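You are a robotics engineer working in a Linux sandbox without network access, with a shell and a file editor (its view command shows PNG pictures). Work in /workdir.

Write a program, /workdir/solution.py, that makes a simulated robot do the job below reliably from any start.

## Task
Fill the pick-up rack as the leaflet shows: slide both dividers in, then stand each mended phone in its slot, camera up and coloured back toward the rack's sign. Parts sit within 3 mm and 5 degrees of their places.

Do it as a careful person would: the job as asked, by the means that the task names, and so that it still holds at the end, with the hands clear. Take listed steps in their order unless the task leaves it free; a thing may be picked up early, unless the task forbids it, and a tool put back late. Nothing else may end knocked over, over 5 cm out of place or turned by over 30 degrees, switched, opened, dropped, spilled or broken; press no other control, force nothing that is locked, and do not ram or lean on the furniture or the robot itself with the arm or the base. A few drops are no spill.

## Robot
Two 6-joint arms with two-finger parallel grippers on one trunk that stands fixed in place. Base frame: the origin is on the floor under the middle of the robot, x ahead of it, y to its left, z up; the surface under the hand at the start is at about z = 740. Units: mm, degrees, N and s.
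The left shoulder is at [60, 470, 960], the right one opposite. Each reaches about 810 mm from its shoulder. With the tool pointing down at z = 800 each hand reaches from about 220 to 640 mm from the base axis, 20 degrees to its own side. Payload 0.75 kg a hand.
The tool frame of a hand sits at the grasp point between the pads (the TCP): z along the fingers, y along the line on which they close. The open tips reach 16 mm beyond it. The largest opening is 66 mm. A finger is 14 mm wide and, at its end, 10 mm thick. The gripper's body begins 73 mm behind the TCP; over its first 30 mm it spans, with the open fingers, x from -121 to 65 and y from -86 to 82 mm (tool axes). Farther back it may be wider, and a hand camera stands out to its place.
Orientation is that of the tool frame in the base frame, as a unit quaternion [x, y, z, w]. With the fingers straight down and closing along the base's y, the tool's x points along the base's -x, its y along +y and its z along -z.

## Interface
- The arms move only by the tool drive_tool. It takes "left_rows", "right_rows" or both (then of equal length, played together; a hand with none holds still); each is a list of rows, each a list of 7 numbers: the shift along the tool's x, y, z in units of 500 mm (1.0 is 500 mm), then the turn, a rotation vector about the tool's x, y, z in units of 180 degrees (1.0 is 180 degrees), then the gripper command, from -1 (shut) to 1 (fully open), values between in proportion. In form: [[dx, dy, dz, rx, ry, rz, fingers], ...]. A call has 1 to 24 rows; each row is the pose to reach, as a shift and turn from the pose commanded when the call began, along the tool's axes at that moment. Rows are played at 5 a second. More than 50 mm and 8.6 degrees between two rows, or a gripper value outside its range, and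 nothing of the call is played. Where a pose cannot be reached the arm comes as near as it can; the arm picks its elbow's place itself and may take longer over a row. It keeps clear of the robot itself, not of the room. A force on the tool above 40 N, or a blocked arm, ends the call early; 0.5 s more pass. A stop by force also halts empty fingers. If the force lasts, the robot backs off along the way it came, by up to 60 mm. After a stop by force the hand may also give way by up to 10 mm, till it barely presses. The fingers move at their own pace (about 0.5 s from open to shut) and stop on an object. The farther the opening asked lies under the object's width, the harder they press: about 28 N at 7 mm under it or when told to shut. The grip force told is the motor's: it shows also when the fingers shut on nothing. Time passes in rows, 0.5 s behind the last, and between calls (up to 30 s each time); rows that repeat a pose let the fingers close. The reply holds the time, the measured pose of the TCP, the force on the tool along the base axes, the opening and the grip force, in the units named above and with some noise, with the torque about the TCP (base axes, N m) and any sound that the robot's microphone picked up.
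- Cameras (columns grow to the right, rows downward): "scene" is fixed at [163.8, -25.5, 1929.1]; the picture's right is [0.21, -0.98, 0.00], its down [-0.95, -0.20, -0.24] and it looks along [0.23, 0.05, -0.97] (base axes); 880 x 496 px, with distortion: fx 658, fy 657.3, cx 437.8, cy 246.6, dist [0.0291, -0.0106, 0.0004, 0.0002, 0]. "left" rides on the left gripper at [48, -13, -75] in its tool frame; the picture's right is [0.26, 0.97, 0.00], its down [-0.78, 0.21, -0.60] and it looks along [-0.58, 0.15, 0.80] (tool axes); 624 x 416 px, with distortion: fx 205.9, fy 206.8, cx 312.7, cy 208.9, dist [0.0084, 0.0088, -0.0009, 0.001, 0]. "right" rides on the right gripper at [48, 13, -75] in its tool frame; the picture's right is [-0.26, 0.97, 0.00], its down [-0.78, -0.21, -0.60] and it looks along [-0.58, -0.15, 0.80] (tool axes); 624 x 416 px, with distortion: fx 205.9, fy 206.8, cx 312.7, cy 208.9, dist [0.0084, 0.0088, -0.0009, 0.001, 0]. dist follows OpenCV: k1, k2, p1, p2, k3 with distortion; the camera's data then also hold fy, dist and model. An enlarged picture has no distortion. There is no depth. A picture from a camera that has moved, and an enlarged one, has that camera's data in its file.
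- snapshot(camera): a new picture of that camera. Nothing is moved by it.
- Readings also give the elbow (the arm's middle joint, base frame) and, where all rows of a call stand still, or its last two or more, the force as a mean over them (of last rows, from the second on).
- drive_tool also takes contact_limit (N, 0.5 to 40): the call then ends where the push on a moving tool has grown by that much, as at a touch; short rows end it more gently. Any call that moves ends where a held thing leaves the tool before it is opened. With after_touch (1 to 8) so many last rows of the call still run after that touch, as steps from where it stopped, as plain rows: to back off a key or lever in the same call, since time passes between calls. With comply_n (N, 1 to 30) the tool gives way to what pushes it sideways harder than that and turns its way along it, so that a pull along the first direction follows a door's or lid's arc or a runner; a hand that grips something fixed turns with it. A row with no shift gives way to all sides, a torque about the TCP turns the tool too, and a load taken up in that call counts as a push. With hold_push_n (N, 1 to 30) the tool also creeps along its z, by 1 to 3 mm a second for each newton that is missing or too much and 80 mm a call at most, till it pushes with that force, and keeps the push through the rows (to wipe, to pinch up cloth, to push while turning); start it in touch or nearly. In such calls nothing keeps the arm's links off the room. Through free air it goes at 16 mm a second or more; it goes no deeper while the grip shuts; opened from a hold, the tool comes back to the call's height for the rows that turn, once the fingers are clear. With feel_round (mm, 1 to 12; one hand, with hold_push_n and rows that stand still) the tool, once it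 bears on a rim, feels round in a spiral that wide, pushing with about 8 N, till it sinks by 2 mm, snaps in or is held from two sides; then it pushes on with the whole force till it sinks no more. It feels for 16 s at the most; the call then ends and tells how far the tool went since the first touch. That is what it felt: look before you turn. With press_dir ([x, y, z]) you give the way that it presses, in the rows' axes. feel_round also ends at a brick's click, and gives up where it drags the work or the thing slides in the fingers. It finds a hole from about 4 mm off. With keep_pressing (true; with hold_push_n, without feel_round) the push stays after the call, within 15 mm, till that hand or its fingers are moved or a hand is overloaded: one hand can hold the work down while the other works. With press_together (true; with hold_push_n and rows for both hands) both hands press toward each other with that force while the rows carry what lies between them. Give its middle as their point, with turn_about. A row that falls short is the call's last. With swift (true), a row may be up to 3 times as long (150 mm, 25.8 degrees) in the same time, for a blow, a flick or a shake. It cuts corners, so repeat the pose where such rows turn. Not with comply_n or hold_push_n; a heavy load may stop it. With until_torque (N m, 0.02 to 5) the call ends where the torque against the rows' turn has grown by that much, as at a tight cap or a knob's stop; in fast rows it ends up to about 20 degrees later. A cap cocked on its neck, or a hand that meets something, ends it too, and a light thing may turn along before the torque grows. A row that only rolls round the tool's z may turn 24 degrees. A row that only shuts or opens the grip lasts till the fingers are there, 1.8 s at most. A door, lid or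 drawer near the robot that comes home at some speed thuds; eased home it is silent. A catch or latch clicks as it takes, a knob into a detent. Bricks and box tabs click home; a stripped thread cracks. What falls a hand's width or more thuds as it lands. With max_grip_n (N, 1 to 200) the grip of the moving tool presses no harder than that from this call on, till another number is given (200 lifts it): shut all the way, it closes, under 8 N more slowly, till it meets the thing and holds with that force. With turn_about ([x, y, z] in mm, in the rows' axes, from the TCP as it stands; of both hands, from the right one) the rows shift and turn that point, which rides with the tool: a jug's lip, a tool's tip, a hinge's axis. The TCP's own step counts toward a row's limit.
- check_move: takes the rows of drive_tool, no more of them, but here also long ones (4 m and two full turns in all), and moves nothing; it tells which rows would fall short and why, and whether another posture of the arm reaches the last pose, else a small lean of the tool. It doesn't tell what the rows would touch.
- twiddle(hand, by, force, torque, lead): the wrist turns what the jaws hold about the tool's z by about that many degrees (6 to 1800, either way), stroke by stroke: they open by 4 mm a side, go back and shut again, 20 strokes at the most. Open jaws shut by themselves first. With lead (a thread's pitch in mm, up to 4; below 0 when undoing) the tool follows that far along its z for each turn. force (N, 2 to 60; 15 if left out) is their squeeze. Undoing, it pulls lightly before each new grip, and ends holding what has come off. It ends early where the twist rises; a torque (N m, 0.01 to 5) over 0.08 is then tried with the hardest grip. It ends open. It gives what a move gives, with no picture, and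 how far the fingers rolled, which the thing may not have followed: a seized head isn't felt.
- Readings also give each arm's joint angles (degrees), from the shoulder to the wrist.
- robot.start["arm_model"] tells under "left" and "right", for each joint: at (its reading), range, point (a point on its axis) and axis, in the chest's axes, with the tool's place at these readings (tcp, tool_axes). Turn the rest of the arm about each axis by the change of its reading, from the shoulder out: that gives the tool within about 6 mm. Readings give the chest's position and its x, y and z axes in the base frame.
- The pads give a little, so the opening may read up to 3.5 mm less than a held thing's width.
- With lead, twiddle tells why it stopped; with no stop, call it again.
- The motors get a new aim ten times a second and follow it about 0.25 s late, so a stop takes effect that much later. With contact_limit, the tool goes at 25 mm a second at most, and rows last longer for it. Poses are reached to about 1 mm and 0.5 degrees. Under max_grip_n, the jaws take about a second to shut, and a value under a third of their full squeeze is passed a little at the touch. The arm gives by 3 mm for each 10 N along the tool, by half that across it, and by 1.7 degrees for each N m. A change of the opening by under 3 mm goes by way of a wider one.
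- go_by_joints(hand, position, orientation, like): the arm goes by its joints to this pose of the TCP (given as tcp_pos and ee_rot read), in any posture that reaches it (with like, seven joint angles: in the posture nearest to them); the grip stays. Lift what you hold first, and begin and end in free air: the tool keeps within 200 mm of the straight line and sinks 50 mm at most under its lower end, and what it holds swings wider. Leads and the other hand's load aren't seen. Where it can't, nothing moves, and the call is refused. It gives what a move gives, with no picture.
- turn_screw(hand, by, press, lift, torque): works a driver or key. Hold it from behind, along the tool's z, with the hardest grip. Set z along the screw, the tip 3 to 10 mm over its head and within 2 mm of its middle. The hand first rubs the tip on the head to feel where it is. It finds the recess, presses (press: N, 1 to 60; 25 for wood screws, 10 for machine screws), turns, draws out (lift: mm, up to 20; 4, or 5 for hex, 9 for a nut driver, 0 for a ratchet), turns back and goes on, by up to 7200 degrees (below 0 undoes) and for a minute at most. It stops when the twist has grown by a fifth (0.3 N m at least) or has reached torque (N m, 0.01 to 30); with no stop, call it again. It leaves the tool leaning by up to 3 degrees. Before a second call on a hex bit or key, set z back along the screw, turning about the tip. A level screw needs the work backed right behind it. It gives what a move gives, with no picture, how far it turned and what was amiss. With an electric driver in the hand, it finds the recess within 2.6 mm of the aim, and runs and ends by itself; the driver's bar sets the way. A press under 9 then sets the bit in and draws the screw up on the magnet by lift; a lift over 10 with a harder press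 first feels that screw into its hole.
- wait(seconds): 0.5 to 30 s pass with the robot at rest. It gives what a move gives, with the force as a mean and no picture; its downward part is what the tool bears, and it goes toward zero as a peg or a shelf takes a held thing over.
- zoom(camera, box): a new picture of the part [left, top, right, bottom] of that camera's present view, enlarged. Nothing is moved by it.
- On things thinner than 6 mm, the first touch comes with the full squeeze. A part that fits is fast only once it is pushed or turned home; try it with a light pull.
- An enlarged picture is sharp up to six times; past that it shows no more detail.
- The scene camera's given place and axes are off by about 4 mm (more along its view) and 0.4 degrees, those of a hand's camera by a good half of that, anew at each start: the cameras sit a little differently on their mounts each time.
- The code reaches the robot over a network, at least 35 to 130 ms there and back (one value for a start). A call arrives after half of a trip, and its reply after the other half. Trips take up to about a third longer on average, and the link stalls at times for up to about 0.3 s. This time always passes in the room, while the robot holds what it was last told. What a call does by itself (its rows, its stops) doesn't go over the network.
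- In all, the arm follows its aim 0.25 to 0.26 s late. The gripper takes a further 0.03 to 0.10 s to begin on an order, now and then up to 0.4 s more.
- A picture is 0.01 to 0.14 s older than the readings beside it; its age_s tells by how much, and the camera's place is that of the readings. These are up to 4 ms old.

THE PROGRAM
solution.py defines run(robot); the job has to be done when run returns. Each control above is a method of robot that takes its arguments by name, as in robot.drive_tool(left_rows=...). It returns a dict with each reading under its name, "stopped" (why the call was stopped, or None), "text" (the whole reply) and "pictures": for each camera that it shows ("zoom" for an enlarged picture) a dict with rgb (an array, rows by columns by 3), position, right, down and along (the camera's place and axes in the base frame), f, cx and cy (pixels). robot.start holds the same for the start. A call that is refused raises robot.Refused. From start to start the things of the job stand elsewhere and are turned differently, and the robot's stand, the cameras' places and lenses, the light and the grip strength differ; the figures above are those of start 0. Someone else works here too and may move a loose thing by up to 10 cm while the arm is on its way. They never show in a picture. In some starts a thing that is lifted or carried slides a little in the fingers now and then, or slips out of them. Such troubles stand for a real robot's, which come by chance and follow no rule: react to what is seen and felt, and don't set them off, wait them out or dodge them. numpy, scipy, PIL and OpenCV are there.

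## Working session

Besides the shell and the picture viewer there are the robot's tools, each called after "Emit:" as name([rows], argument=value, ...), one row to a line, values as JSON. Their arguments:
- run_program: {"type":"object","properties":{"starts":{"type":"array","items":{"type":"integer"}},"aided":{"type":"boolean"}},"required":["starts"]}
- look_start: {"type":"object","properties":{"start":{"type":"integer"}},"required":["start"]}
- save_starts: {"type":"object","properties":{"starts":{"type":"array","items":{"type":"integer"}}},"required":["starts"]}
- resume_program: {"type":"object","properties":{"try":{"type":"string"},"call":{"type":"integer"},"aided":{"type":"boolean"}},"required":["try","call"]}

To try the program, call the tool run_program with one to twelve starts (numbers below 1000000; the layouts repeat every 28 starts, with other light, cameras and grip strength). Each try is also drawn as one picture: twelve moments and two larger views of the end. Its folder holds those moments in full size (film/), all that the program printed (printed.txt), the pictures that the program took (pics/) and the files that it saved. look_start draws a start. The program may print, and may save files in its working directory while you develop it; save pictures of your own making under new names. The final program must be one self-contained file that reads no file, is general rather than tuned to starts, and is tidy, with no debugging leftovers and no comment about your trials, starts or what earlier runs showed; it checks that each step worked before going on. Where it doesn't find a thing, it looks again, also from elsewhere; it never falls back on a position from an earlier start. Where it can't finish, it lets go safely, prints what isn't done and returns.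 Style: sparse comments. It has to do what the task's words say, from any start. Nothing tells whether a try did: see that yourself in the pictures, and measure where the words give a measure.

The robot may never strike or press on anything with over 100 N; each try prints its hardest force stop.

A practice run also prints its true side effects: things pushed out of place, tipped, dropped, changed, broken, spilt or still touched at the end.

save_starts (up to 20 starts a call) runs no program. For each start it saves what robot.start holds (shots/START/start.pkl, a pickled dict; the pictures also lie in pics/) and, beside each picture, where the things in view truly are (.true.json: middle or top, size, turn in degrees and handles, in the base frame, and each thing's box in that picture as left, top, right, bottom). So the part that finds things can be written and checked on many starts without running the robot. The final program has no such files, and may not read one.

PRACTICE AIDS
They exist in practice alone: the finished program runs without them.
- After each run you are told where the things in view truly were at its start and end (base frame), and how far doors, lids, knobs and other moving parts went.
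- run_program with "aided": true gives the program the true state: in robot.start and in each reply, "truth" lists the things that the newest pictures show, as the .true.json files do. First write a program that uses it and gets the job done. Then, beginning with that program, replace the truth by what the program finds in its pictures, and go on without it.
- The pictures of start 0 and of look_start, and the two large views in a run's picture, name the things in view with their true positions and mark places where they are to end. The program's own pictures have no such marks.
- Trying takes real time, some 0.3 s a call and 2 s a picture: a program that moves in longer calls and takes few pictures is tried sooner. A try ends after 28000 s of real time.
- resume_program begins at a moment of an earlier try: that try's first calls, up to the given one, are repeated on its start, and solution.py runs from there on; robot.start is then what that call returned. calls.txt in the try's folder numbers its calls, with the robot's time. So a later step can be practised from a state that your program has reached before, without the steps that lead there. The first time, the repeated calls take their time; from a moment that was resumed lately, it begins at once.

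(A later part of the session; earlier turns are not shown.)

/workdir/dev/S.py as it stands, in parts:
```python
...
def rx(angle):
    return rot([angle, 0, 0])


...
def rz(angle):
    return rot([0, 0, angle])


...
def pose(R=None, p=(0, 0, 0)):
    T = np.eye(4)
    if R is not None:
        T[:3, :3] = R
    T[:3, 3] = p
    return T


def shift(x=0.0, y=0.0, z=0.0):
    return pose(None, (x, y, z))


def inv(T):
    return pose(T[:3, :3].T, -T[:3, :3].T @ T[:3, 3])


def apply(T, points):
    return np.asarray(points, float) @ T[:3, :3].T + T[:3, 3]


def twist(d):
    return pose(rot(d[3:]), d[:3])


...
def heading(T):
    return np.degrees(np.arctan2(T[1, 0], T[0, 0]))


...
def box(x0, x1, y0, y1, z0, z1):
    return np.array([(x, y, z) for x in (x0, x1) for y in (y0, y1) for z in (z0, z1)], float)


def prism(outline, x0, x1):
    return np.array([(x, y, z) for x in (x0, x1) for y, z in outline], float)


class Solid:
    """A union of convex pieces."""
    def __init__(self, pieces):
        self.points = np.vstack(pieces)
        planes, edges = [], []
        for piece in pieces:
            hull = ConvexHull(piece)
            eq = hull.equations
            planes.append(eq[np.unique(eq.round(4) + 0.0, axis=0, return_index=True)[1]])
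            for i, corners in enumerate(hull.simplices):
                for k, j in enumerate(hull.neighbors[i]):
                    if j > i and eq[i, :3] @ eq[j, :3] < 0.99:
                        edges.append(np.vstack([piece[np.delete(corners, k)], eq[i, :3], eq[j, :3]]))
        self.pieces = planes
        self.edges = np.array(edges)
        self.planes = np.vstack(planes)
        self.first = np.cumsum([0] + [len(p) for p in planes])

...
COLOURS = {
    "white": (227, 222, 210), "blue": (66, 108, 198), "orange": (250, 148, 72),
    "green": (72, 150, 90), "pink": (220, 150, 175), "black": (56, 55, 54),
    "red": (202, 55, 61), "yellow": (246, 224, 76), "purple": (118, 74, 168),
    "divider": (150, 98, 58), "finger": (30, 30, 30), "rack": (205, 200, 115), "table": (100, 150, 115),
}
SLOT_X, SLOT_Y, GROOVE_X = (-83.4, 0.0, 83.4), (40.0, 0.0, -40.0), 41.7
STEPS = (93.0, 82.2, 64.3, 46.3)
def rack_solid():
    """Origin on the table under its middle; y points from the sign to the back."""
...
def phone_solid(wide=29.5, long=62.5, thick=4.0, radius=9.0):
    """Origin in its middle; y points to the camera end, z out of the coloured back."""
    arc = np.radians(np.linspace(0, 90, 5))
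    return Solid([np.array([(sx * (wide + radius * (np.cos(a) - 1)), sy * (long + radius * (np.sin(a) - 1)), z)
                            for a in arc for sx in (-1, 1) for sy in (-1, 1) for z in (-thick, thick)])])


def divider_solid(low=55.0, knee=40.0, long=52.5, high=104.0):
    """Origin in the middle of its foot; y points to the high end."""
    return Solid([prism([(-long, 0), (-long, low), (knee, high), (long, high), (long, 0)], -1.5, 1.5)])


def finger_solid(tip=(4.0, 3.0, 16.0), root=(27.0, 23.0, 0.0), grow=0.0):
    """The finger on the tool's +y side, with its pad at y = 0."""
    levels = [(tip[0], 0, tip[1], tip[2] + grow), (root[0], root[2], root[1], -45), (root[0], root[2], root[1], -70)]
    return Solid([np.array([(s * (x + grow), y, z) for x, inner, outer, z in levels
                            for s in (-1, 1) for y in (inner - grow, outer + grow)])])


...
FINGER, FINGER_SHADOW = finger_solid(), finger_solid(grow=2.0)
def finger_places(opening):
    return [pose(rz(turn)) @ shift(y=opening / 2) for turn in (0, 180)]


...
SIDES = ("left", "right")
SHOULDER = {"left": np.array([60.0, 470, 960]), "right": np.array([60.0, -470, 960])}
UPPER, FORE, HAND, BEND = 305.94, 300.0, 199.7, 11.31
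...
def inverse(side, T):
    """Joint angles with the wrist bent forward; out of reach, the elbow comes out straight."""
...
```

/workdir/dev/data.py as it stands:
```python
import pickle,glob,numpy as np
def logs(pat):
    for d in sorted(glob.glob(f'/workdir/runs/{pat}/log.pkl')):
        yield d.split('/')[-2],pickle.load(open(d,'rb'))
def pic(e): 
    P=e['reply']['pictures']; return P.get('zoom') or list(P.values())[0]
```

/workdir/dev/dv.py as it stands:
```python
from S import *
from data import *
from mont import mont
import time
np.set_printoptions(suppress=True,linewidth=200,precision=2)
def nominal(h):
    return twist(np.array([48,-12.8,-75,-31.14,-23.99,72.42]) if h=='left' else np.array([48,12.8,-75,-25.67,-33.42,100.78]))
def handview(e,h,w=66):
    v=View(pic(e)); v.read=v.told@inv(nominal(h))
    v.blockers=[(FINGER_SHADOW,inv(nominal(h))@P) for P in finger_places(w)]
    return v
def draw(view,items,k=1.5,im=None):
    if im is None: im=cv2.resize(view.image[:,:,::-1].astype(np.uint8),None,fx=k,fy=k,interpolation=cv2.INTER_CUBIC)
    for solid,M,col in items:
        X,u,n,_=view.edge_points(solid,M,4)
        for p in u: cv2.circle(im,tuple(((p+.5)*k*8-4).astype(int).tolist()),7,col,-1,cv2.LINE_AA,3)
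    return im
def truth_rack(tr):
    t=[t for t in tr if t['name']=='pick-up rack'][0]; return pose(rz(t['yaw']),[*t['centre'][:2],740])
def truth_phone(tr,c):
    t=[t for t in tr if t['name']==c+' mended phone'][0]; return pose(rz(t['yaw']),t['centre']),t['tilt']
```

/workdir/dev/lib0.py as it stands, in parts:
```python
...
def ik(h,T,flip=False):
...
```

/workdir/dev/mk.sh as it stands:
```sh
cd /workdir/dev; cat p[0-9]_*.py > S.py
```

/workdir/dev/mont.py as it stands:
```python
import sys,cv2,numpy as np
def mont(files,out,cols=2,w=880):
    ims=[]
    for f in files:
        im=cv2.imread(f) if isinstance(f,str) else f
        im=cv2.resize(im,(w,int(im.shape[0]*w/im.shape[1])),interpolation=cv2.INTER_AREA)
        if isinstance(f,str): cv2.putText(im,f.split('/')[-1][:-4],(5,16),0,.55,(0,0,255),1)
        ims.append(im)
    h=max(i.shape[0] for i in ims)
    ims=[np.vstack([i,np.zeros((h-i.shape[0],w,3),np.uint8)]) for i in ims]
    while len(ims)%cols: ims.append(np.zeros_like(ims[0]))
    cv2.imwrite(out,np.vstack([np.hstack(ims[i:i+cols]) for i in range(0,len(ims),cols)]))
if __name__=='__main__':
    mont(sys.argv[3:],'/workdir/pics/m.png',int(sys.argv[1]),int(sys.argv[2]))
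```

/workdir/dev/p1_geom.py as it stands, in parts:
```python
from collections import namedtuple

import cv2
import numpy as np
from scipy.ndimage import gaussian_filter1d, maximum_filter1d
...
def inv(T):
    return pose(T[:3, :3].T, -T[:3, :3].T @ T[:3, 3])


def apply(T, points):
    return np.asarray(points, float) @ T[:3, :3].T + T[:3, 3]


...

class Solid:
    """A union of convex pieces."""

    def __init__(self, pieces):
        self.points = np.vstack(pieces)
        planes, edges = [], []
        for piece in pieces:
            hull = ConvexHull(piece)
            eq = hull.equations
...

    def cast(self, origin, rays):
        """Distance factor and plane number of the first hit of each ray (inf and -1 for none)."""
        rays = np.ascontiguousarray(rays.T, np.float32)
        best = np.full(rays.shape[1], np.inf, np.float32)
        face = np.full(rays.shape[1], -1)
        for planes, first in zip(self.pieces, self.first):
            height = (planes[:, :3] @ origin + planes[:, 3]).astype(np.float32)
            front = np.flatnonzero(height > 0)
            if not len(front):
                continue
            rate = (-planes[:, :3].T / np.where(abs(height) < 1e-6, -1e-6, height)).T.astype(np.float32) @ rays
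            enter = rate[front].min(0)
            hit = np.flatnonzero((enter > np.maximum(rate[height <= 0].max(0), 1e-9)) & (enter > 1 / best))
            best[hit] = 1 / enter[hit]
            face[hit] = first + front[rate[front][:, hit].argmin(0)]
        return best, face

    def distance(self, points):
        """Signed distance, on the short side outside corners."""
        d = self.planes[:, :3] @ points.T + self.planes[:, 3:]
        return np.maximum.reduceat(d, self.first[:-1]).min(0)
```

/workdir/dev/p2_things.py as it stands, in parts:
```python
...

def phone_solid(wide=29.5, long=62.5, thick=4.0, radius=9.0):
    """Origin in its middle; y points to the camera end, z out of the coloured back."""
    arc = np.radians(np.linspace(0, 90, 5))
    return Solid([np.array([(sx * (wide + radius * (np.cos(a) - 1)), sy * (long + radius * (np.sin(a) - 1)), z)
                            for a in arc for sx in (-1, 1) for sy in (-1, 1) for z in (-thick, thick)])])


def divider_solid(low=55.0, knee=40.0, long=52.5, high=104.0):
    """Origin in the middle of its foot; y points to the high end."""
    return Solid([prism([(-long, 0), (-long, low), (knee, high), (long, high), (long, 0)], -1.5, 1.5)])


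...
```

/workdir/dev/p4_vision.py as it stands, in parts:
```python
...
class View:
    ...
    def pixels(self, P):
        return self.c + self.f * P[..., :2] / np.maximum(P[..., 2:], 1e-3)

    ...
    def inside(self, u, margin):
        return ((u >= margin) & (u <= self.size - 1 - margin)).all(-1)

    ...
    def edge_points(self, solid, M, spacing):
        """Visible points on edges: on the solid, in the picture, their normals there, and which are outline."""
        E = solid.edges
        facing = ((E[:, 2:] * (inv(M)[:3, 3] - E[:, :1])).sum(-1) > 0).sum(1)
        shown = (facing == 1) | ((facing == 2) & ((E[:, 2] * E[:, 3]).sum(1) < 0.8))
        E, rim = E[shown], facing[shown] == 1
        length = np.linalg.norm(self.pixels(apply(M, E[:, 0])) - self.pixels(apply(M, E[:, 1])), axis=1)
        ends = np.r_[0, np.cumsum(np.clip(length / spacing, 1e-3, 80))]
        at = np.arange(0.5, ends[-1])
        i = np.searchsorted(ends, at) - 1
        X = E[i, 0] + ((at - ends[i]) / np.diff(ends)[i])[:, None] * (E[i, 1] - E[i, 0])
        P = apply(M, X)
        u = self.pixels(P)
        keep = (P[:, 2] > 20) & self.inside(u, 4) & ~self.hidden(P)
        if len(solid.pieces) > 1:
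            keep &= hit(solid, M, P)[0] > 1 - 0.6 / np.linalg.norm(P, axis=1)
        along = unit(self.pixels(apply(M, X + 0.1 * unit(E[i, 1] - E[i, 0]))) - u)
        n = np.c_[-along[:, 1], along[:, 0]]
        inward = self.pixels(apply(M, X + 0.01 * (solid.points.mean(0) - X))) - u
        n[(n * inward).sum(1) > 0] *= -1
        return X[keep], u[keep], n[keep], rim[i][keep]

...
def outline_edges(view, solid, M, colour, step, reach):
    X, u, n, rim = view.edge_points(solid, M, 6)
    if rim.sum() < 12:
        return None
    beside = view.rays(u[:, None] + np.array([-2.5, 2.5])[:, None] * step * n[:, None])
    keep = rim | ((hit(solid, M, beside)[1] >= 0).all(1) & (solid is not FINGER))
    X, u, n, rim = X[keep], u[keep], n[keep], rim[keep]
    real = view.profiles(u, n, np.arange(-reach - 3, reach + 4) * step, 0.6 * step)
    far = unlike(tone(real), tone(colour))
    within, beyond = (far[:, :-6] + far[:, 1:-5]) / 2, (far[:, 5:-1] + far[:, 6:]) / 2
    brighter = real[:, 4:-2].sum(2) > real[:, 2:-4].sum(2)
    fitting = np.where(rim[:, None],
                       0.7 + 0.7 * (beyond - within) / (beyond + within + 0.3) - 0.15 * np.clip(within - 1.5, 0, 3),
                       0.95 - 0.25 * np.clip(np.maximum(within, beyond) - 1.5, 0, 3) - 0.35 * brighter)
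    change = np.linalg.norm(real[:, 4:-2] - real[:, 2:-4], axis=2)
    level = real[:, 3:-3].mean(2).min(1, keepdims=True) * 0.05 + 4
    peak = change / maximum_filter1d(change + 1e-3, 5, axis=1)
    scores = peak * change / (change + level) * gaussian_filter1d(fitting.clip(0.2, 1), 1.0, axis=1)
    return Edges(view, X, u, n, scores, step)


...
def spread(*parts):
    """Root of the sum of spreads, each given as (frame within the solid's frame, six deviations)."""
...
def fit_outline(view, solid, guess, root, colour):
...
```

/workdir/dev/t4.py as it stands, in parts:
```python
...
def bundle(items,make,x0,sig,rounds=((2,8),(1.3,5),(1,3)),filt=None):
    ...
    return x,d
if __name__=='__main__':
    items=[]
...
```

View /workdir/pics/a.png

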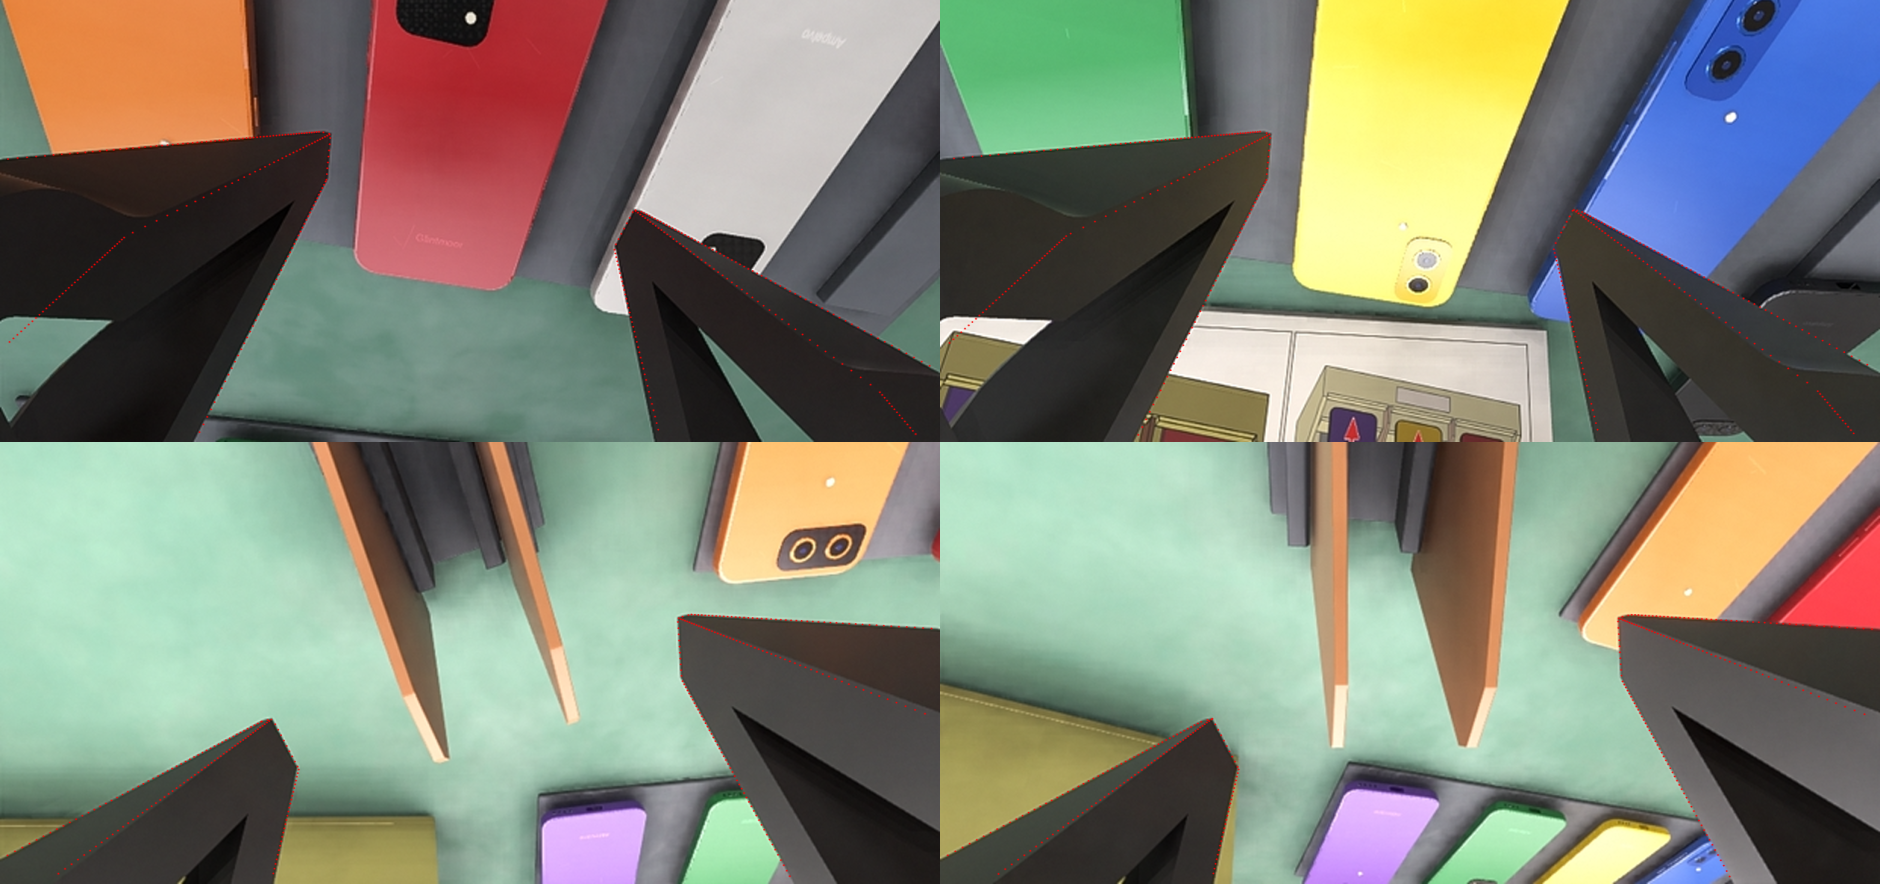

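```bash
cd /workdir/dev; python - <<'E'
s=open('p1_geom.py').read()
s=s.replace("eq[i, :3], eq[j, :3]]))","eq[i, :3], eq[j, :3],\n                                                piece.mean(0)]))")
open('p1_geom.py','w').write(s)
s=open('p4_vision.py').read()
s=s.replace("(E[:, 2:] * (inv","(E[:, 2:4] * (inv").replace("(solid.points.mean(0) - X)","(E[i, 4] - X)").replace("& (solid is not FINGER))","& (len(solid.pieces) == 1))")
open('p4_vision.py','w').write(s)
s=open('p2_things.py').read()
a=s.index("def finger_solid")
s=s[:a]+'''def fingers_solid(opening, grow=0.0, tip=(-1.9, 8.4, 0, 1.9, 16), root=(-15.7, 22.3, 3, 23.6, -45)):
    levels = [tip[:4] + (tip[4] + grow,), root, root[:4] + (-70,)]
    return Solid([np.array([(x, side * (opening / 2 + y), z) for x0, x1, y0, y1, z in levels
                            for x in (x0 - grow, x1 + grow) for y in (y0 - grow, y1 + grow)]) for side in (-1, 1)])


RACK, PHONE, DIVIDER = rack_solid(), phone_solid(), divider_solid()
'''
open('p2_things.py','w').write(s)
s=open('dv.py').read()
s=s.replace("[(FINGER_SHADOW,inv(nominal(h))@P) for P in finger_places(w)]","[(fingers_solid(w,3),inv(nominal(h)))]")
open('dv.py','w').write(s)
E
sh mk.sh
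cat > t5.py <<'E'
from t4 import *
items=[]; ph=[]; dv_=[]
FIT={}
for n,h,read,f,P,tilt,c in pickle.load(open('ph5.pkl','rb')): FIT[n,c]=f
I=np.eye(4); mir=np.diag([1,-1,1,1.])
for n,l in logs('00[56]*'):
    tr=l[0]['reply']['truth']
    for h in SIDES:
        es=[e for e in l if (e['tag'].startswith('phone '+h) and 'black' not in e['tag']) or (e['tag']=='divh' and h=='right')]
        for e in es[-1:]:
            v=handview(e,h); v.blockers=[]; items.append((v,inv(nominal(h)),[I,mir],COLOURS['finger'],[1.7]*3+[.2]*3))
    for e in l:
        if e['tag'].startswith('phone') and FIT[n,e['tag'].split()[2]].quality>.88:
            _,h,c=e['tag'].split(); ph.append((handview(e,h),FIT[n,c].M,[I],COLOURS[c],[5]*6))
def make(x):
    s=fingers_solid(66.1,0,(x[0],x[1],0,x[2],x[3]),(x[4],x[5],x[6],x[7],-45)); return Solid([s.points[12:]])
x,d=bundle(items,make,[-1.9,8.4,1.9,16,-15.7,22.3,3,23.6],[3,3,2,.5,6,6,3,6],((3,8),(2,6),(1.3,5),(1,3)),lambda X:X[:,2]>-20)
print(np.mean(d,0),np.std(d,0),d[1])
x,d=bundle(ph,lambda x:phone_solid(*x),[29.5,62.5,4,9],[.5,.1,.5,3],((1,4),(1,3)))
E
python t5.py
cat > t6.py <<'E'
from t4 import *
import S
ims=[]; items=[]
DIV=divider_solid(58,25)
for n,l in logs('00[56]*'):
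    tr=l[0]['reply']['truth']; RK=truth_rack(tr)
    D=[pose(rz(t['yaw']),[*t['centre'][:2],744]) for t in tr if t['name']=='rack divider']
    for e in l:
        if e['tag'] in('divh','cal left'):
            h='right' if e['tag']=='divh' else 'left'
            v=handview(e,h); P=min(D,key=lambda P:abs((inv(P)@v.T)[0,3])); G=inv(v.T)@P
            if not v.inside(v.pixels(apply(G,DIV.points)),15).all(): continue
            v.blockers.append((Solid([box(-6,6,-36,36,-4,20)]),G))
            f=fit_outline(v,DIV,G,spread((inv(P)@v.read@shift(z=-170),[4]*3+[3]*3),(np.eye(4),[1,1,1,1,1,1])),COLOURS['divider'])
            ims.append((f.quality,draw(v,[(DIV,f.M,(0,0,255))]))); 
            if f.quality>.55: items.append((v,f.M,[np.eye(4)],COLOURS['divider'],[5]*6))
print([round(q,2) for q,i in ims])
x,d=bundle(items,lambda x:divider_solid(*x),[58,25,52.5,104],[5,5,.2,.5],((2,6),(1.3,5),(1,3)))
mont([draw(v,[(divider_solid(*x),M@twist(t),(0,0,255))]) for (v,M,*_),t in list(zip(items,d))[::2][:6]],'/workdir/pics/a.png',3,620)
E
python t6.py
```

```text
[ -1.37   8.41   1.93  16.27 -21.52  21.38   5.01  26.17] mad 0.24701637268731247
[ -1.43   8.44   2.01  16.2  -22.07  21.13   5.32  27.15] mad 0.120606580556327
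[ -1.46   8.46   1.99  16.2  -22.21  20.98   5.43  27.68] mad 0.10566878074259023
[ -1.49   8.45   2.01  16.21 -22.26  20.92   5.45  27.88] mad 0.09951840496722753
[-0.02  0.16  0.14  0.    0.    0.  ] [1.47 1.39 2.08 0.06 0.03 0.1 ] [ 1.46  1.06 -2.37  0.02 -0.03  0.02]
[29.4  62.52  3.89  8.82] mad 0.09835923107138456
[29.39 62.52  3.85  8.81] mad 0.09364580629176089
[np.float64(0.65), np.float64(0.63), np.float64(0.38), np.float64(0.29), np.float64(0.54), np.float64(0.5), np.float64(0.61), np.float64(0.69), np.float64(0.62), np.float64(0.57), np.float64(0.68), np.float64(0.69), np.float64(0.79), np.float64(0.58), np.float64(0.5), np.float64(0.59)]
[ 56.78  24.18  52.64 103.92] mad 0.29268015305928685
[ 56.86  24.09  52.6  103.86] mad 0.17117814114382668
[ 56.56  23.99  52.62 103.89] mad 0.13841266883972736
```

View /workdir/pics/a.png

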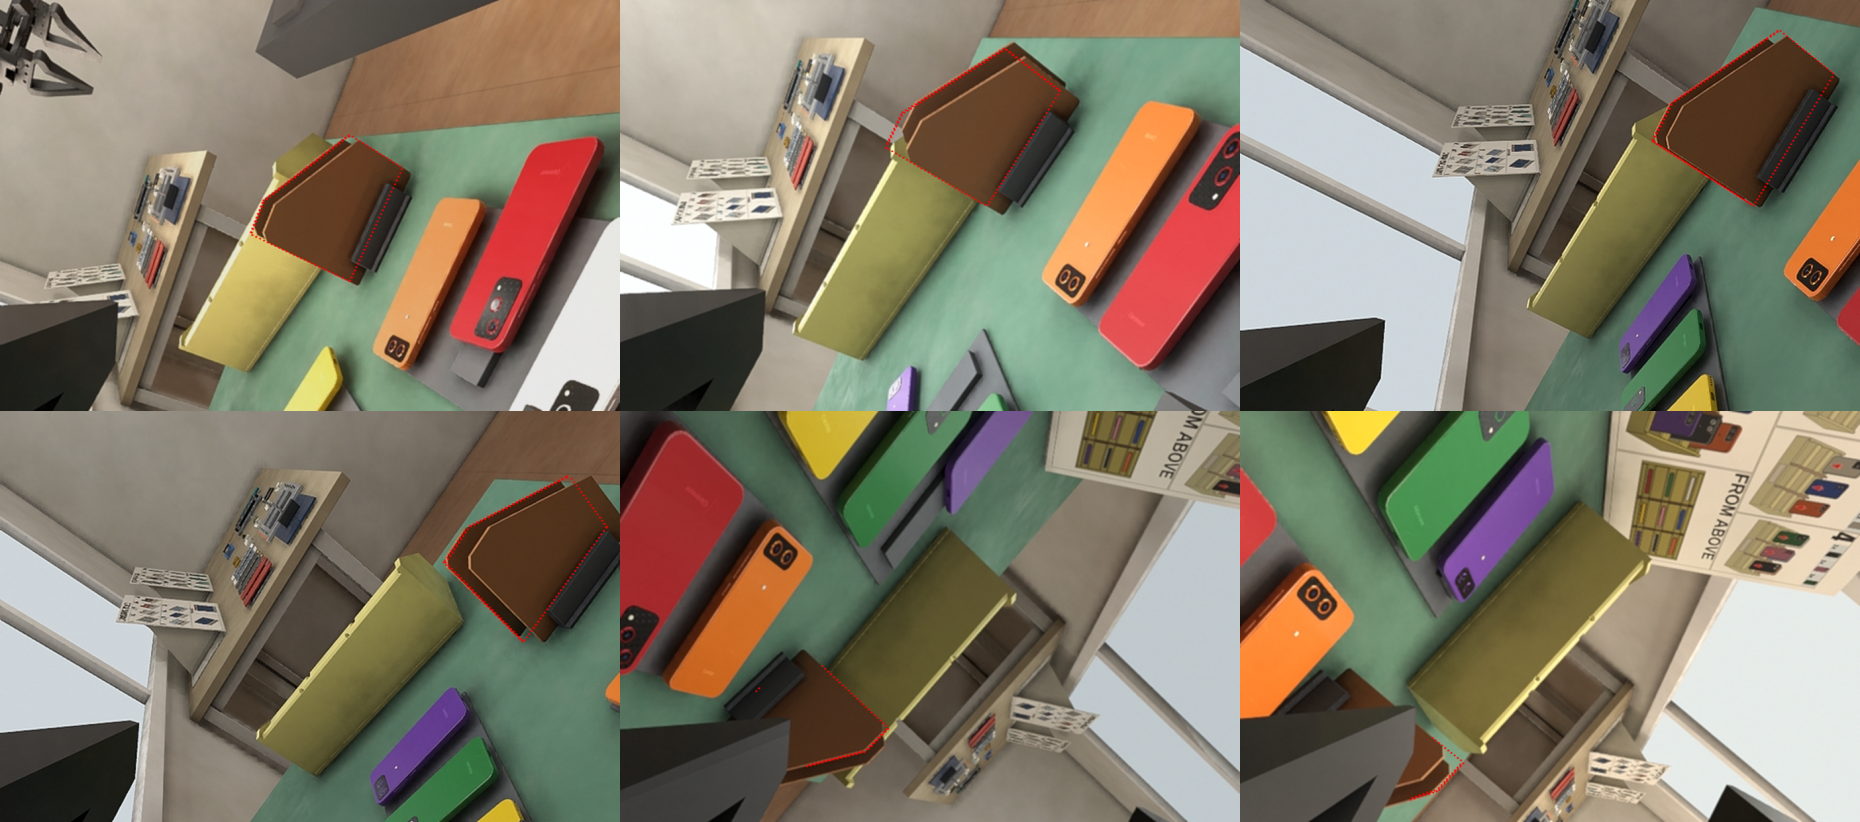

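```bash
cd /workdir/dev; python - <<'E'
s=open('p2_things.py').read()
s=s.replace("low=55.0, knee=40.0","low=56.6, knee=24.0").replace("wide=29.5, long=62.5, thick=4.0, radius=9.0","wide=29.4, long=62.5, thick=3.9, radius=8.8")
s=s.replace("tip=(-1.9, 8.4, 0, 1.9, 16), root=(-15.7, 22.3, 3, 23.6, -45)","tip=(-1.5, 8.45, 0, 2, 16.2), root=(-22.3, 20.9, 5.45, 27.9, -45)")
open('p2_things.py','w').write(s)
E
sh mk.sh; head -30 e2.py | cut -c1-220; cut -c1-150 ../runs/004_start0/printed.txt | head -48
```

```text
def run(robot):
    b=Bot(robot); t0=time.time(); rng=np.random.default_rng(0)
    h='right'
    def rec(tag): b.keep(None,tag)
    for pi,T in enumerate([lookat(30,0,[480,-250,950]),lookat(60,35,[330,-180,1000])]):
        b.joints(h,T); q0=ik(h,T); rec('start')
        for j in (0,1,3,4,5,6):
            for d in [2,2.3,2.6,2.3,2.0,1.7,1.4,1.1,.8,.5,0,-2,-1.7,-1.4,-1.1,-.8,-.5,0]:
                q=q0.copy(); q[j]+=d
                b.move(h,fk(h,q),step=45); rec(f'j {pi} {j} {d}')
        for k in range(3):
            b.last=robot.wait(seconds=1); rec('wait')
    print('real',time.time()-t0)
    # reach
    b.joints(h,lookat(0,0,[500,-470,950]))
    for x in (600,620,630,640,645,650,655,660,640,600):
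        b.move(h,lookat(0,0,[x,-470,850]),step=15); b.rep(h,'reach'); rec('reach')
        if b.last['stopped']: print(b.last['text']); b.joints(h,lookat(0,0,[600,-470,850]))
    b.joints(h,lookat(0,0,[500,-470,950]))
    n=0
    while n<30:
        yaw=rng.uniform(-140,170); tilt=rng.uniform(-25,35); R=Rz(yaw)@Ry(180-tilt)@Rx(rng.uniform(-25,25))
        look=R@np.array([-.15,0,1])
        aim=np.array([576,-218,810])+rng.uniform(-1,1,3)*[30,70,0]
        T=pose(R,aim-look*rng.uniform(110,200))
        q=ik(h,T)
        if q is None or q[3]<42 or q[5]>120 or q[5]<15 or abs(q[6])>170 or T[2,3]<900 or T[0,3]>620: continue
        if (T[:3,3]+R@[-121,0,-90])[0]>690: continue
        try: b.joints(h,T)
        except robot.Refused as e: print('refused',e); continue
real 138.88082647323608
reach right t 192.8 cmd [ 600. -470.  850.] dp [-1.4 -0.2 -2. ] dr [0.2 1.3 0.2] F [-25.6, -0.5, -0.1] w 66.2 0.0 q [-0.1, 44.9, 0.0, 61.0, 0.2, 75.3,
reach right t 193.8 cmd [ 620. -470.  850.] dp [-2.   0.5 -0.7] dr [0.2 1.3 0.2] F [-28.8, -1.2, -0.2] w 66.2 0.0 q [-0.1, 50.3, 0.0, 50.9, 0.2, 80.1,
reach right t 194.6 cmd [ 630. -470.  850.] dp [-0.5  0.4 -2.4] dr [0.2 1.3 0.2] F [-31.0, -0.1, -1.0] w 66.2 0.0 q [-0.1, 53.3, 0.0, 45.0, 0.2, 82.9,
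reach right t 195.3 cmd [ 640. -470.  850.] dp [-1.6  1.1 -2.6] dr [0.2 1.3 0.2] F [-32.3, -0.2, -1.8] w 66.2 0.0 q [-0.1, 57.0, 0.0, 37.9, 0.2, 86.3,
reach right t 196.3 cmd [ 645. -470.  850.] dp [-1.3  0.3 -3.2] dr [0.2 1.3 0.2] F [-35.1, 0.1, -0.5] w 66.2 0.0 q [-0.1, 59.3, 0.0, 33.4, 0.2, 88.5, 
reach right t 197.1 cmd [ 650. -470.  850.] dp [-0.4  0.8 -1. ] dr [0.2 1.1 0.2] F [-31.7, -0.2, -1.3] w 66.2 0.0 q [-0.1, 62.2, 0.0, 27.5, 0.2, 91.4,
reach right t 197.9 cmd [ 655. -470.  850.] dp [-2.1  0.1 -4.2] dr [0.1 1.7 0.3] F [-16.0, -0.4, 1.1] w 66.2 0.1 q [-0.1, 68.2, 0.0, 16.2, 0.2, 97.4, 
reach right t 198.6 cmd [ 660. -470.  850.] dp [-3.6 -0.9  0.5] dr [0.2 0.6 0.2] F [-9.4, -1.1, 2.0] w 66.2 0.1 q [-0.1, 68.9, 0.0, 13.9, 0.2, 97.9, -
reach right t 199.9 cmd [ 640. -470.  850.] dp [-15.2   0.7 -29. ] dr [0.1 4.2 0.2] F [11.4, 1.2, -6.7] w 66.2 0.1 q [-0.1, 57.8, 0.0, 41.9, 0.2, 84.7
reach right t 201.1 cmd [ 600. -470.  850.] dp [ -7.5   0.6 -19.9] dr [0.1 2.7 0.1] F [27.6, 0.6, -3.8] w 66.2 0.1 q [0.0, 46.0, 0.0, 62.7, 0.1, 74.2,
v0 right t 204.0 cmd [ 551.1 -315.4  911.8] dp [ 1.2 -2.6  5.2] dr [-0.1  0.5 -0.5] F [2.3, -0.1, 7.5] w 66.2 0.1 q [17.8, 21.1, 0.0, 91.8, -2.0, 44.7
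v1 right t 205.4 cmd [ 544.2 -233.4  917.8] dp [-1.1 -1.2 -0.8] dr [-0.2  1.3  0. ] F [-17.6, -13.2, -2.3] w 66.2 0.0 q [33.9, 35.7, 0.0, 67.4, -22.8,
v2 right t 206.9 cmd [ 526.6 -319.1  954.8] dp [  1.5   0.8 -14. ] dr [-1.3  2.4  0.4] F [20.7, 6.0, 1.5] w 66.2 0.2 q [15.6, 20.2, 0.0, 86.6, 6.8, 60
v3 right t 208.9 cmd [ 488.1 -258.5  909.1] dp [  0.3  -0.8 -12.7] dr [-1.1  2.5  0.3] F [17.4, 7.4, -2.7] w 66.2 0.0 q [24.9, 15.8, 0.0, 104.7, 5.1, 
v4 right t 210.8 cmd [ 549.7 -309.6  939.8] dp [-3.2  0.1  0.3] dr [-0.7  1.  -0.1] F [-18.5, -2.3, -1.3] w 66.2 0.1 q [9.4, 21.4, 0.0, 89.1, 29.0, 54
v5 right t 213.2 cmd [ 521.2 -219.4  980.3] dp [ 0.4 -1.9 -1.2] dr [-0.3  1.   0.1] F [-18.9, -14.9, -5.6] w 66.2 0.1 q [36.2, 31.3, 0.0, 62.4, -21.0,
v6 right t 216.3 cmd [ 537.2 -195.   993.4] dp [  1.    1.7 -18.1] dr [-1.5  2.4 -0.5] F [18.6, 12.6, 1.3] w 66.2 0.0 q [32.5, 22.7, 0.0, 79.0, -8.7, 
v7 right t 219.1 cmd [ 512.  -157.7  914.2] dp [-0.6 -1.6  0.1] dr [-0.6  1.   0.6] F [-22.6, -21.5, -3.4] w 66.2 0.0 q [42.0, 47.5, 0.0, 46.2, -21.0,
v8 right t 220.6 cmd [ 505.5 -221.1  913.6] dp [ -0.9  -0.9 -15.5] dr [-1.7  2.  -0.2] F [17.0, 12.9, -1.8] w 66.2 0.0 q [36.3, 30.3, 0.0, 79.6, -20.4
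v9 right t 222.9 cmd [ 513.8 -279.9  971.8] dp [  1.4   1.2 -13.7] dr [-0.9  2.3 -0. ] F [19.6, 9.0, 1.4] w 66.2 0.0 q [22.5, 19.2, 0.0, 84.7, 0.6, 62
v10 right t 224.1 cmd [ 572.6 -249.6  922.5] dp [-5.  -0.6 -0.9] dr [-0.7  1.3  0.1] F [-18.3, -6.6, -0.3] w 66.2 0.1 q [18.0, 28.8, 0.0, 79.3, 19.1, 
v11 right t 227.8 cmd [ 517.6 -258.8  985.8] dp [  3.4  -1.2 -14. ] dr [-1.2  2.3  0.3] F [16.6, 7.1, -0.7] w 66.2 0.2 q [27.2, 18.3, 0.0, 84.6, -7.5,
v12 right t 230.2 cmd [ 494.2 -249.3  940.1] dp [  0.3   0.2 -12.1] dr [-0.8  2.2  0.3] F [15.9, 8.8, -1.8] w 66.2 0.0 q [23.2, 11.2, 0.0, 109.1, 20.8
v13 right t 232.0 cmd [ 478.1 -175.8  931.1] dp [-1.7 -1.8 -1.1] dr [-0.3  1.1  0.1] F [-12.3, -13.1, -0.7] w 66.2 0.1 q [42.4, 23.3, 0.0, 86.0, -22.7
v14 right t 233.8 cmd [ 496.9 -311.1  962.3] dp [  2.1   0.4 -10. ] dr [-0.6  2.4  0.2] F [17.7, 5.6, 0.0] w 66.2 0.0 q [16.7, 6.7, 0.0, 108.6, 13.7, 
v15 right t 236.1 cmd [ 500.4 -138.4  922.7] dp [-0.5 -2.5 -0.7] dr [-0.4  1.   0.4] F [-16.2, -18.1, -2.5] w 66.2 0.1 q [46.5, 37.7, 0.0, 64.4, -28.6
v16 right t 237.8 cmd [ 533.4 -244.2  982.6] dp [  2.5   1.  -16. ] dr [-1.5  2.5 -0.2] F [21.8, 9.6, 2.5] w 66.2 0.1 q [21.4, 24.4, 0.0, 76.0, 12.0, 
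v17 right t 240.3 cmd [ 528.9 -263.5  949.5] dp [  1.1  -0.7 -13.6] dr [-0.7  2.3 -0.5] F [9.6, 4.5, -2.8] w 66.2 0.0 q [29.3, 24.1, 0.0, 82.6, -16.9,
v18 right t 243.8 cmd [ 451.6 -250.   950.9] dp [ 3.2 -0.7 -9.1] dr [-1.2  1.7 -0.1] F [13.3, 11.0, -2.3] w 66.2 0.0 q [40.4, 9.8, 0.0, 107.3, -36.6, 
v19 right t 247.4 cmd [ 561.5 -267.9  984.4] dp [-0.1  0.5  0.2] dr [-0.5  0.8 -0. ] F [-21.6, -9.3, -6.7] w 66.2 0.1 q [26.1, 30.0, 0.0, 62.7, -11.7,
v20 right t 251.5 cmd [ 548.2 -192.   956.6] dp [ 0.1 -0.2  2.2] dr [-0.6  0.3  0.5] F [-3.8, -1.5, 3.1] w 66.2 0.2 q [23.4, 32.1, 0.0, 65.7, 19.3, 67
v21 right t 255.0 cmd [ 492.7 -258.8  922.6] dp [ -0.9  -0.4 -12.8] dr [-0.9  2.5 -0. ] F [16.2, 7.3, -3.7] w 66.2 0.1 q [20.9, 13.7, 0.0, 107.6, 24.0
v22 right t 258.1 cmd [477.2 -92.8 970.1] dp [-0.6 -0.2 -1.3] dr [-0.5  0.8  0.2] F [-15.7, -21.6, -5.4] w 66.2 0.1 q [51.6, 37.8, 0.0, 55.5, -28.3, 8
v23 right t 259.9 cmd [ 493.5 -189.   910.8] dp [ -0.6   0.5 -15. ] dr [-1.4  2.1 -0.4] F [13.7, 12.5, -4.5] w 66.2 0.1 q [39.7, 20.6, 0.0, 101.8, -35
v24 right t 262.1 cmd [ 566.6 -300.5  978.7] dp [ 0.7  0.  -1.4] dr [-0.6  0.5 -0.2] F [-28.9, -8.1, -7.5] w 66.2 0.0 q [16.3, 39.1, 0.0, 46.7, 5.9, 9
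v25 right t 264.0 cmd [ 562.  -209.   937.4] dp [ 2.5 -1.9 -1.9] dr [-0.8  1.  -0.5] F [10.6, 4.6, 4.6] w 66.2 0.1 q [22.3, 39.2, 0.0, 56.3, 14.2, 76.
v26 right t 267.2 cmd [ 459.2 -168.3  960. ] dp [  1.5  -1.2 -13.7] dr [-1.7  1.9 -0. ] F [15.5, 14.8, -1.0] w 66.2 0.0 q [43.5, 19.4, 0.0, 89.1, -20.
v27 right t 268.9 cmd [ 544.4 -204.9  957.2] dp [-1.3 -1.7 -1.1] dr [-0.5  0.8  0.4] F [-20.8, -13.1, -5.3] w 66.2 0.0 q [34.4, 35.5, 0.0, 58.8, -16.2
v28 right t 272.1 cmd [ 537.7 -373.3  931.5] dp [  1.2  -0.3 -14.6] dr [-0.2  2.9  0.1] F [22.2, -0.1, -2.6] w 66.2 0.1 q [-1.2, 29.5, 0.0, 81.4, 33.9
v29 right t 275.6 cmd [ 509.3 -152.   920.7] dp [-1.3 -2.  -2.1] dr [-0.6  1.2  0.2] F [-13.6, -13.7, -0.8] w 66.2 0.1 q [46.4, 41.1, 0.0, 60.3, -33.1
real 221.8439953327179
```

```bash
cd /workdir/dev; cat > t7.py <<'E'
from dv import *
import lib0
n,l=list(logs('004*'))[0]
for pi in(0,1):
  for j in (0,1,3,4,5,6):
    es=[e for e in l if e['tag'].startswith(f'j {pi} {j} ')]
    c=np.array([lib0.ik('right',e['cmd']['right'])[j] for e in es]); a=np.array([e['last']['right_joint angles'][j] for e in es])
    if j==0 and pi==0: print('cmd   ',np.round(c-c[-1],1))
    print(pi,j,'act',np.round(a-c[-1],1))
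es=[e for e in l if e['tag'].startswith('j 0 0 ')]
print(np.array([np.array(e['last']['right_joint angles'])-lib0.ik('right',e['cmd']['right']) for e in es]).T.round(1))
print([e['last']['t'] for e in es])
E
python t7.py
```

```text
cmd    [ 2.   2.3  2.6  2.3  2.   1.7  1.4  1.1  0.8  0.5  0.  -2.  -1.7 -1.4 -1.1 -0.8 -0.5  0. ]
0 0 act [ 1.6  2.3  2.3  2.4  2.   1.7  1.4  1.1  1.   0.6 -0.  -2.  -2.  -1.4 -1.2 -1.  -0.5 -0.1]
0 1 act [2.3 2.5 3.1 3.2 3.2 3.2 3.2 3.2 3.1 3.1 2.9 0.5 0.5 0.5 0.4 0.4 0.4 0.4]
0 3 act [ 1.7  2.   2.3  2.5  2.4  2.3  2.2  1.6  1.3  1.2  1.1 -1.  -1.  -1.  -0.9 -0.2 -0.2  0.5]
0 4 act [ 1.7  1.8  2.3  2.3  2.1  1.8  1.5  1.2  1.1  0.8  0.  -1.9 -1.9 -1.4 -1.4 -0.9 -0.8 -0.3]
0 5 act [ 1.5  1.8  2.2  2.2  2.1  2.1  1.4  1.4  0.7  0.7  0.1 -1.9 -2.1 -2.  -1.5 -1.5 -1.1 -0.6]
0 6 act [ 1.6  2.   2.   2.   2.   1.6  1.6  1.3  1.   0.6  0.4 -1.9 -1.8 -1.8 -1.7 -0.8 -0.5 -0.3]
1 0 act [ 1.8  2.4  2.7  2.6  2.5  1.8  1.5  1.1  0.9  0.6  0.  -2.1 -2.  -1.6 -1.2 -0.8 -0.4  0.1]
1 1 act [ 2.   2.2  2.5  2.5  2.5  2.5  2.5  2.5  2.5  2.4  2.1 -0.1 -0.2 -0.2 -0.2 -0.2 -0.2  0.1]
1 3 act [ 1.7  2.2  2.4  2.5  2.5  2.4  2.1  1.6  1.5  1.1  0.7 -1.3 -1.5 -1.5 -1.4 -1.2 -0.7 -0.1]
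1 4 act [ 1.7  1.9  1.9  2.   1.5  1.5  1.5  0.9  0.9  0.2 -0.3 -1.6 -1.7 -1.6 -1.3 -1.3 -1.2 -0.2]
1 5 act [ 1.8  2.   2.3  2.5  2.5  2.5  1.9  1.8  1.6  0.8  0.8 -1.7 -1.8 -1.1 -0.1 -0.   0.8  1.5]
1 6 act [ 2.   2.4  3.3  3.   1.9  2.   1.3  1.4  1.   0.9  0.3 -1.5 -1.5 -0.7 -0.8 -0.7 -0.7 -0.6]
[[-0.4 -0.  -0.3  0.1 -0.  -0.  -0.  -0.   0.2  0.1 -0.  -0.  -0.3 -0.  -0.1 -0.2 -0.  -0.1]
 [ 0.4  0.4  0.4  0.4  0.4  0.4  0.4  0.4  0.5  0.5  0.5  0.5  0.5  0.5  0.5  0.5  0.5  0.5]
 [ 0.   0.   0.   0.   0.   0.   0.   0.   0.   0.   0.   0.   0.   0.   0.   0.   0.   0. ]
 [ 0.6  0.6  0.6  0.6  0.5  0.5  0.5  0.5  0.4  0.4  0.4  0.3  0.3  0.3  0.3  0.3  0.3  0.4]
 [ 0.2  0.   0.   0.   0.   0.   0.   0.1 -0.1 -0.1  0.   0.   0.   0.  -0.1  0.1  0.   0. ]
 [ 0.2  0.2  0.2  0.2  0.2  0.1  0.1  0.1  0.2  0.2  0.1  0.   0.   0.   0.   0.1  0.1  0. ]
 [-0.2 -0.2 -0.1 -0.1 -0.2 -0.3 -0.2 -0.4 -0.2 -0.1 -0.2 -0.3 -0.3 -0.1 -0.  -0.1 -0.1 -0. ]]
[2.3, 3.1, 3.9, 4.7, 5.5, 6.4, 7.2, 8.2, 9.0, 9.8, 10.6, 11.5, 12.3, 13.1, 13.9, 14.7, 15.5, 16.3]
```

```bash
cd /workdir/dev; python - <<'E'
s=open('p1_geom.py').read()
a=s.index("class Solid:"); b=s.index("    def cast(")
s=s[:a]+'''def lattice(corners, spacing):
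    """Points all through a box-like piece."""
    points = corners.reshape(2, 2, 2, 3)
    for axis in range(3):
        a, b = np.split(points, 2, axis)
        count = int(np.linalg.norm(b - a, axis=-1).max() / spacing) + 2
        points = np.concatenate([a + share * (b - a) for share in np.linspace(0, 1, count)], axis)
    return points.reshape(-1, 3)


class Solid:
    """A union of convex pieces, each given by its corners."""

    def __init__(self, corners):
        self.corners = list(corners)
        self.points = np.vstack(corners)
        self.hulls = [ConvexHull(piece) for piece in corners]
        self.pieces = [h.equations[np.unique(h.equations.round(4) + 0.0, axis=0, return_index=True)[1]]
                       for h in self.hulls]
        self.planes = np.vstack(self.pieces)
        self.first = np.cumsum([0] + [len(p) for p in self.pieces])

    @cached_property
    def edges(self):
        """For each edge its ends, the normals of its two faces and the middle of its piece."""
        return np.array([np.vstack([h.points[np.delete(ends, k)], h.equations[[i, j], :3], h.points.mean(0)])
                         for h in self.hulls for i, ends in enumerate(h.simplices)
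                         for k, j in enumerate(h.neighbors[i])
                         if j > i and h.equations[i, :3] @ h.equations[j, :3] < 0.99])

'''+s[b:]
a=s.index("    def distance(")
s=s[:a]+'''    def distance(self, points):
        """Signed distance, on the short side outside corners."""
        flat = np.ascontiguousarray(points.reshape(-1, 3).T, np.float32)
        nearest = np.full(flat.shape[1], np.inf, np.float32)
        for planes in self.pieces:
            planes = planes.astype(np.float32)
            np.minimum(nearest, (planes[:, :3] @ flat + planes[:, 3:]).max(0), out=nearest)
        return nearest.reshape(points.shape[:-1])
'''
s=s.replace('''    return np.asarray(points, float) @ T[:3, :3].T + T[:3, 3]
''','''    moved = np.asarray(points, float) @ T[..., :3, :3].swapaxes(-1, -2)
    return moved + (T[:3, 3] if T.ndim == 2 else T[..., None, :3, 3])
''')
s=s.replace('''    return pose(T[:3, :3].T, -T[:3, :3].T @ T[:3, 3])
''','''    return np.linalg.inv(T)
''')
s=s.replace("from collections import namedtuple\n","from collections import namedtuple\nfrom functools import cached_property, lru_cache\nfrom itertools import product\n")
open('p1_geom.py','w').write(s)
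E
cat >> p3_arm.py <<'E'


LOWEST, HIGHEST = np.array([-120, -95, 26, -168, 14, -169]), np.array([120, 66, 165, 168, 121, 169])
OPEN, PAD_X, TIP = 66.0, 3.5, 16.2
BODY = [box(-40, 40, -86, 86, -100, -73), box(38, 67, -29, 29, -99, -69), box(-121, -40, -22, 22, -125, -88),
        box(-36, 36, -36, 36, -165, -100)]
Hand = namedtuple("Hand", "solid fingers body")


@lru_cache(None)
def hand_model(opening):
    pieces = []
    for side in -1, 1:
        levels = (PAD_X - 6, PAD_X + 6, 4, TIP), (-27, 27, 29, -50), (-30, 30, 30, -73)
        for pair in levels[:2], levels[1:]:
            pieces.append(np.array([(level[i], side * (opening / 2 + k * level[2]), level[3])
                                    for i in (0, 1) for k in (0, 1) for level in pair]))
    return Hand(Solid(pieces + BODY), np.vstack([lattice(p, 12) for p in pieces[::2]]),
                np.vstack([lattice(p, 28) for p in pieces[1::2] + BODY]))


def strain(q):
    """How awkward postures are; infinite beyond the joints' ranges."""
    room = np.minimum(q - LOWEST, HIGHEST - q)
    cost = (np.clip(1 - room / [20, 8, 22, 25, 16, 25], 0, 1) ** 2) @ [3, 3, 8, 3, 4, 3]
    return np.where((room >= 0).all(-1), cost, np.inf)
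E
sh mk.sh
cat > t8.py <<'E'
from dv import *
import json,glob
def truth(s):
    d=json.load(open(sorted(glob.glob(f'/workdir/shots/{s}/pics/*scene*.true.json'))[0])); return d
d=truth(0); print(type(d), list(d)[:5] if isinstance(d,dict) else d[0])
E
python t8.py; ls ../shots/0 ../shots/0/pics; ls ../shots
```

```text
<class 'dict'> ['time_s', 'things']
../shots/0:
pics
start.pkl

../shots/0/pics:
000_left.json
000_left.png
000_left.true.json
000_right.json
000_right.png
000_right.true.json
000_scene.json
000_scene.png
000_scene.true.json
0
1
10
11
12
13
2
3
4
5
6
7
8
9
```

```bash
cd /workdir/dev; cat > t8.py <<'E'
from dv import *
import json,glob
def truth(s):
    T={}
    for f in sorted(glob.glob(f'/workdir/shots/{s}/pics/*.true.json')):
        for t in json.load(open(f))['things']: T[t['name'],tuple(t.get('centre',()))]=t
    return list(T.values())
Grasp=namedtuple('Grasp','G width opening name')
def flat(angle,x,y,flip):
    R=rz(angle)@rx(90)@rz(flip); return Grasp(pose(R,[x,y,0])@shift(-PAD_X,0,-TIP),8,16,f'T{angle}/{flip}')
def edge(angle,y,flip,bite=9):
    R=rx(angle)@rx(90)@rz(90+flip); return Grasp(pose(R,[0,y,0])@shift(-PAD_X,0,bite-TIP),59,66,f'W{angle}/{flip}')
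FIN=[flat(a,-np.sign(a)*8*(abs(a)>20),37,f) for a in range(-50,51,10) for f in(0,180)]+[edge(a,42,f) for a in range(-50,51,10) for f in(0,180)]
FLOOR=(42,24,6)
def slot(r,c): return pose(rx(90),[SLOT_X[c],SLOT_Y[r],FLOOR[r]+62.5])
if __name__=='__main__':
  for s in range(14):
    RK=truth_rack(truth(s)); line=''
    for r in range(3):
        for c in range(3):
            others=[apply(RK@slot(i,j),box(-29.5,29.5,-62.5,62.5,-4,4)) for i in range(r+1) for j in range(3) if (i,j)<(r,c)]
            W=Solid(others+[apply(RK,box(-129,129,-58,58,0,50)),apply(RK,prism([(-58,0),(-58,57),(24,108),(58,108),(58,0)],-129,129))])
            best={}
            for g in FIN:
                T=np.array([RK@shift(z=dz)@slot(r,c)@g.G for dz in(0,STEPS[r]-FLOOR[r]+6)])
                q=inverse('right',T); H=hand_model(g.opening)
                cf,cb=W.distance(apply(T,H.fingers)).min(),W.distance(apply(T,H.body)).min()
                d=np.linalg.norm(T[:,:3,3]-HAND*T[:,:3,2]-SHOULDER['right'],axis=1).max()
                q[:,2]=np.maximum(q[:,2],60)
                if cf<4 or cb<8 or not np.isfinite(strain(q)).all(): continue
                key=(max(d,570),abs(int(g.name[1:].split('/')[0])))
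                if g.name[0] not in best or key<best[g.name[0]][0]: best[g.name[0]]=(key,g.name,d)
            t=best.get('T'); w=best.get('W')
            line+=' | %s %.0f'%(t[1],t[2])+(' %s %.0f'%(w[1],w[2]) if t[2]>585 and w else '') if t and (t[2]>570 or t[0][1]>0) else ' | -' if t else ' | none'
    print(s,RK[:2,3],round(heading(RK)),line)
E
python t8.py
```

```text
0 [ 576. -218.] 83  | - | T10/0 552 | T30/180 551 | - | T20/0 562 | T20/0 602 | T20/0 564 | T20/180 595 | none
1 [ 518. -257.] -64  | T-40/0 569 | T20/0 578 | T30/180 570 | - | - | - | - | - | -
2 [ 407. -388.] -33  | - | - | - | - | - | - | - | - | -
3 [ 512. -281.] 171  | T-10/0 549 | - | - | T-10/0 562 | - | - | T-20/0 545 | - | -
4 [ 542. -399.] 24  | - | - | T10/180 560 | - | - | T10/0 558 | - | - | T10/0 563
5 [ 471. -333.] -56  | - | - | - | - | - | - | - | - | -
6 [ 593. -415.] -92  | T-50/0 583 | T-50/180 591 W20/0 539 | T20/0 602 W20/0 534 | T-20/0 565 | - | - | - | - | -
7 [ 530. -202.] -5  | - | T10/0 566 | T30/180 567 | - | - | T20/0 572 | - | - | T20/180 552
8 [ 591. -259.] 59  | - | T10/0 549 | T30/180 550 | - | T10/0 569 | T20/0 601 | - | T20/180 566 | none
9 [ 391. -397.] -41  | - | - | - | - | - | - | - | - | -
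10 [ 494. -357.] -24  | - | - | T10/0 541 | - | - | - | - | - | -
11 [ 561. -438.] -16  | - | - | T20/0 553 | - | - | T20/0 535 | - | - | T10/0 555
12 [ 385. -297.] 177  | - | - | - | - | - | - | - | - | -
13 [ 439. -276.] 0  | - | - | - | - | - | - | - | - | -
```

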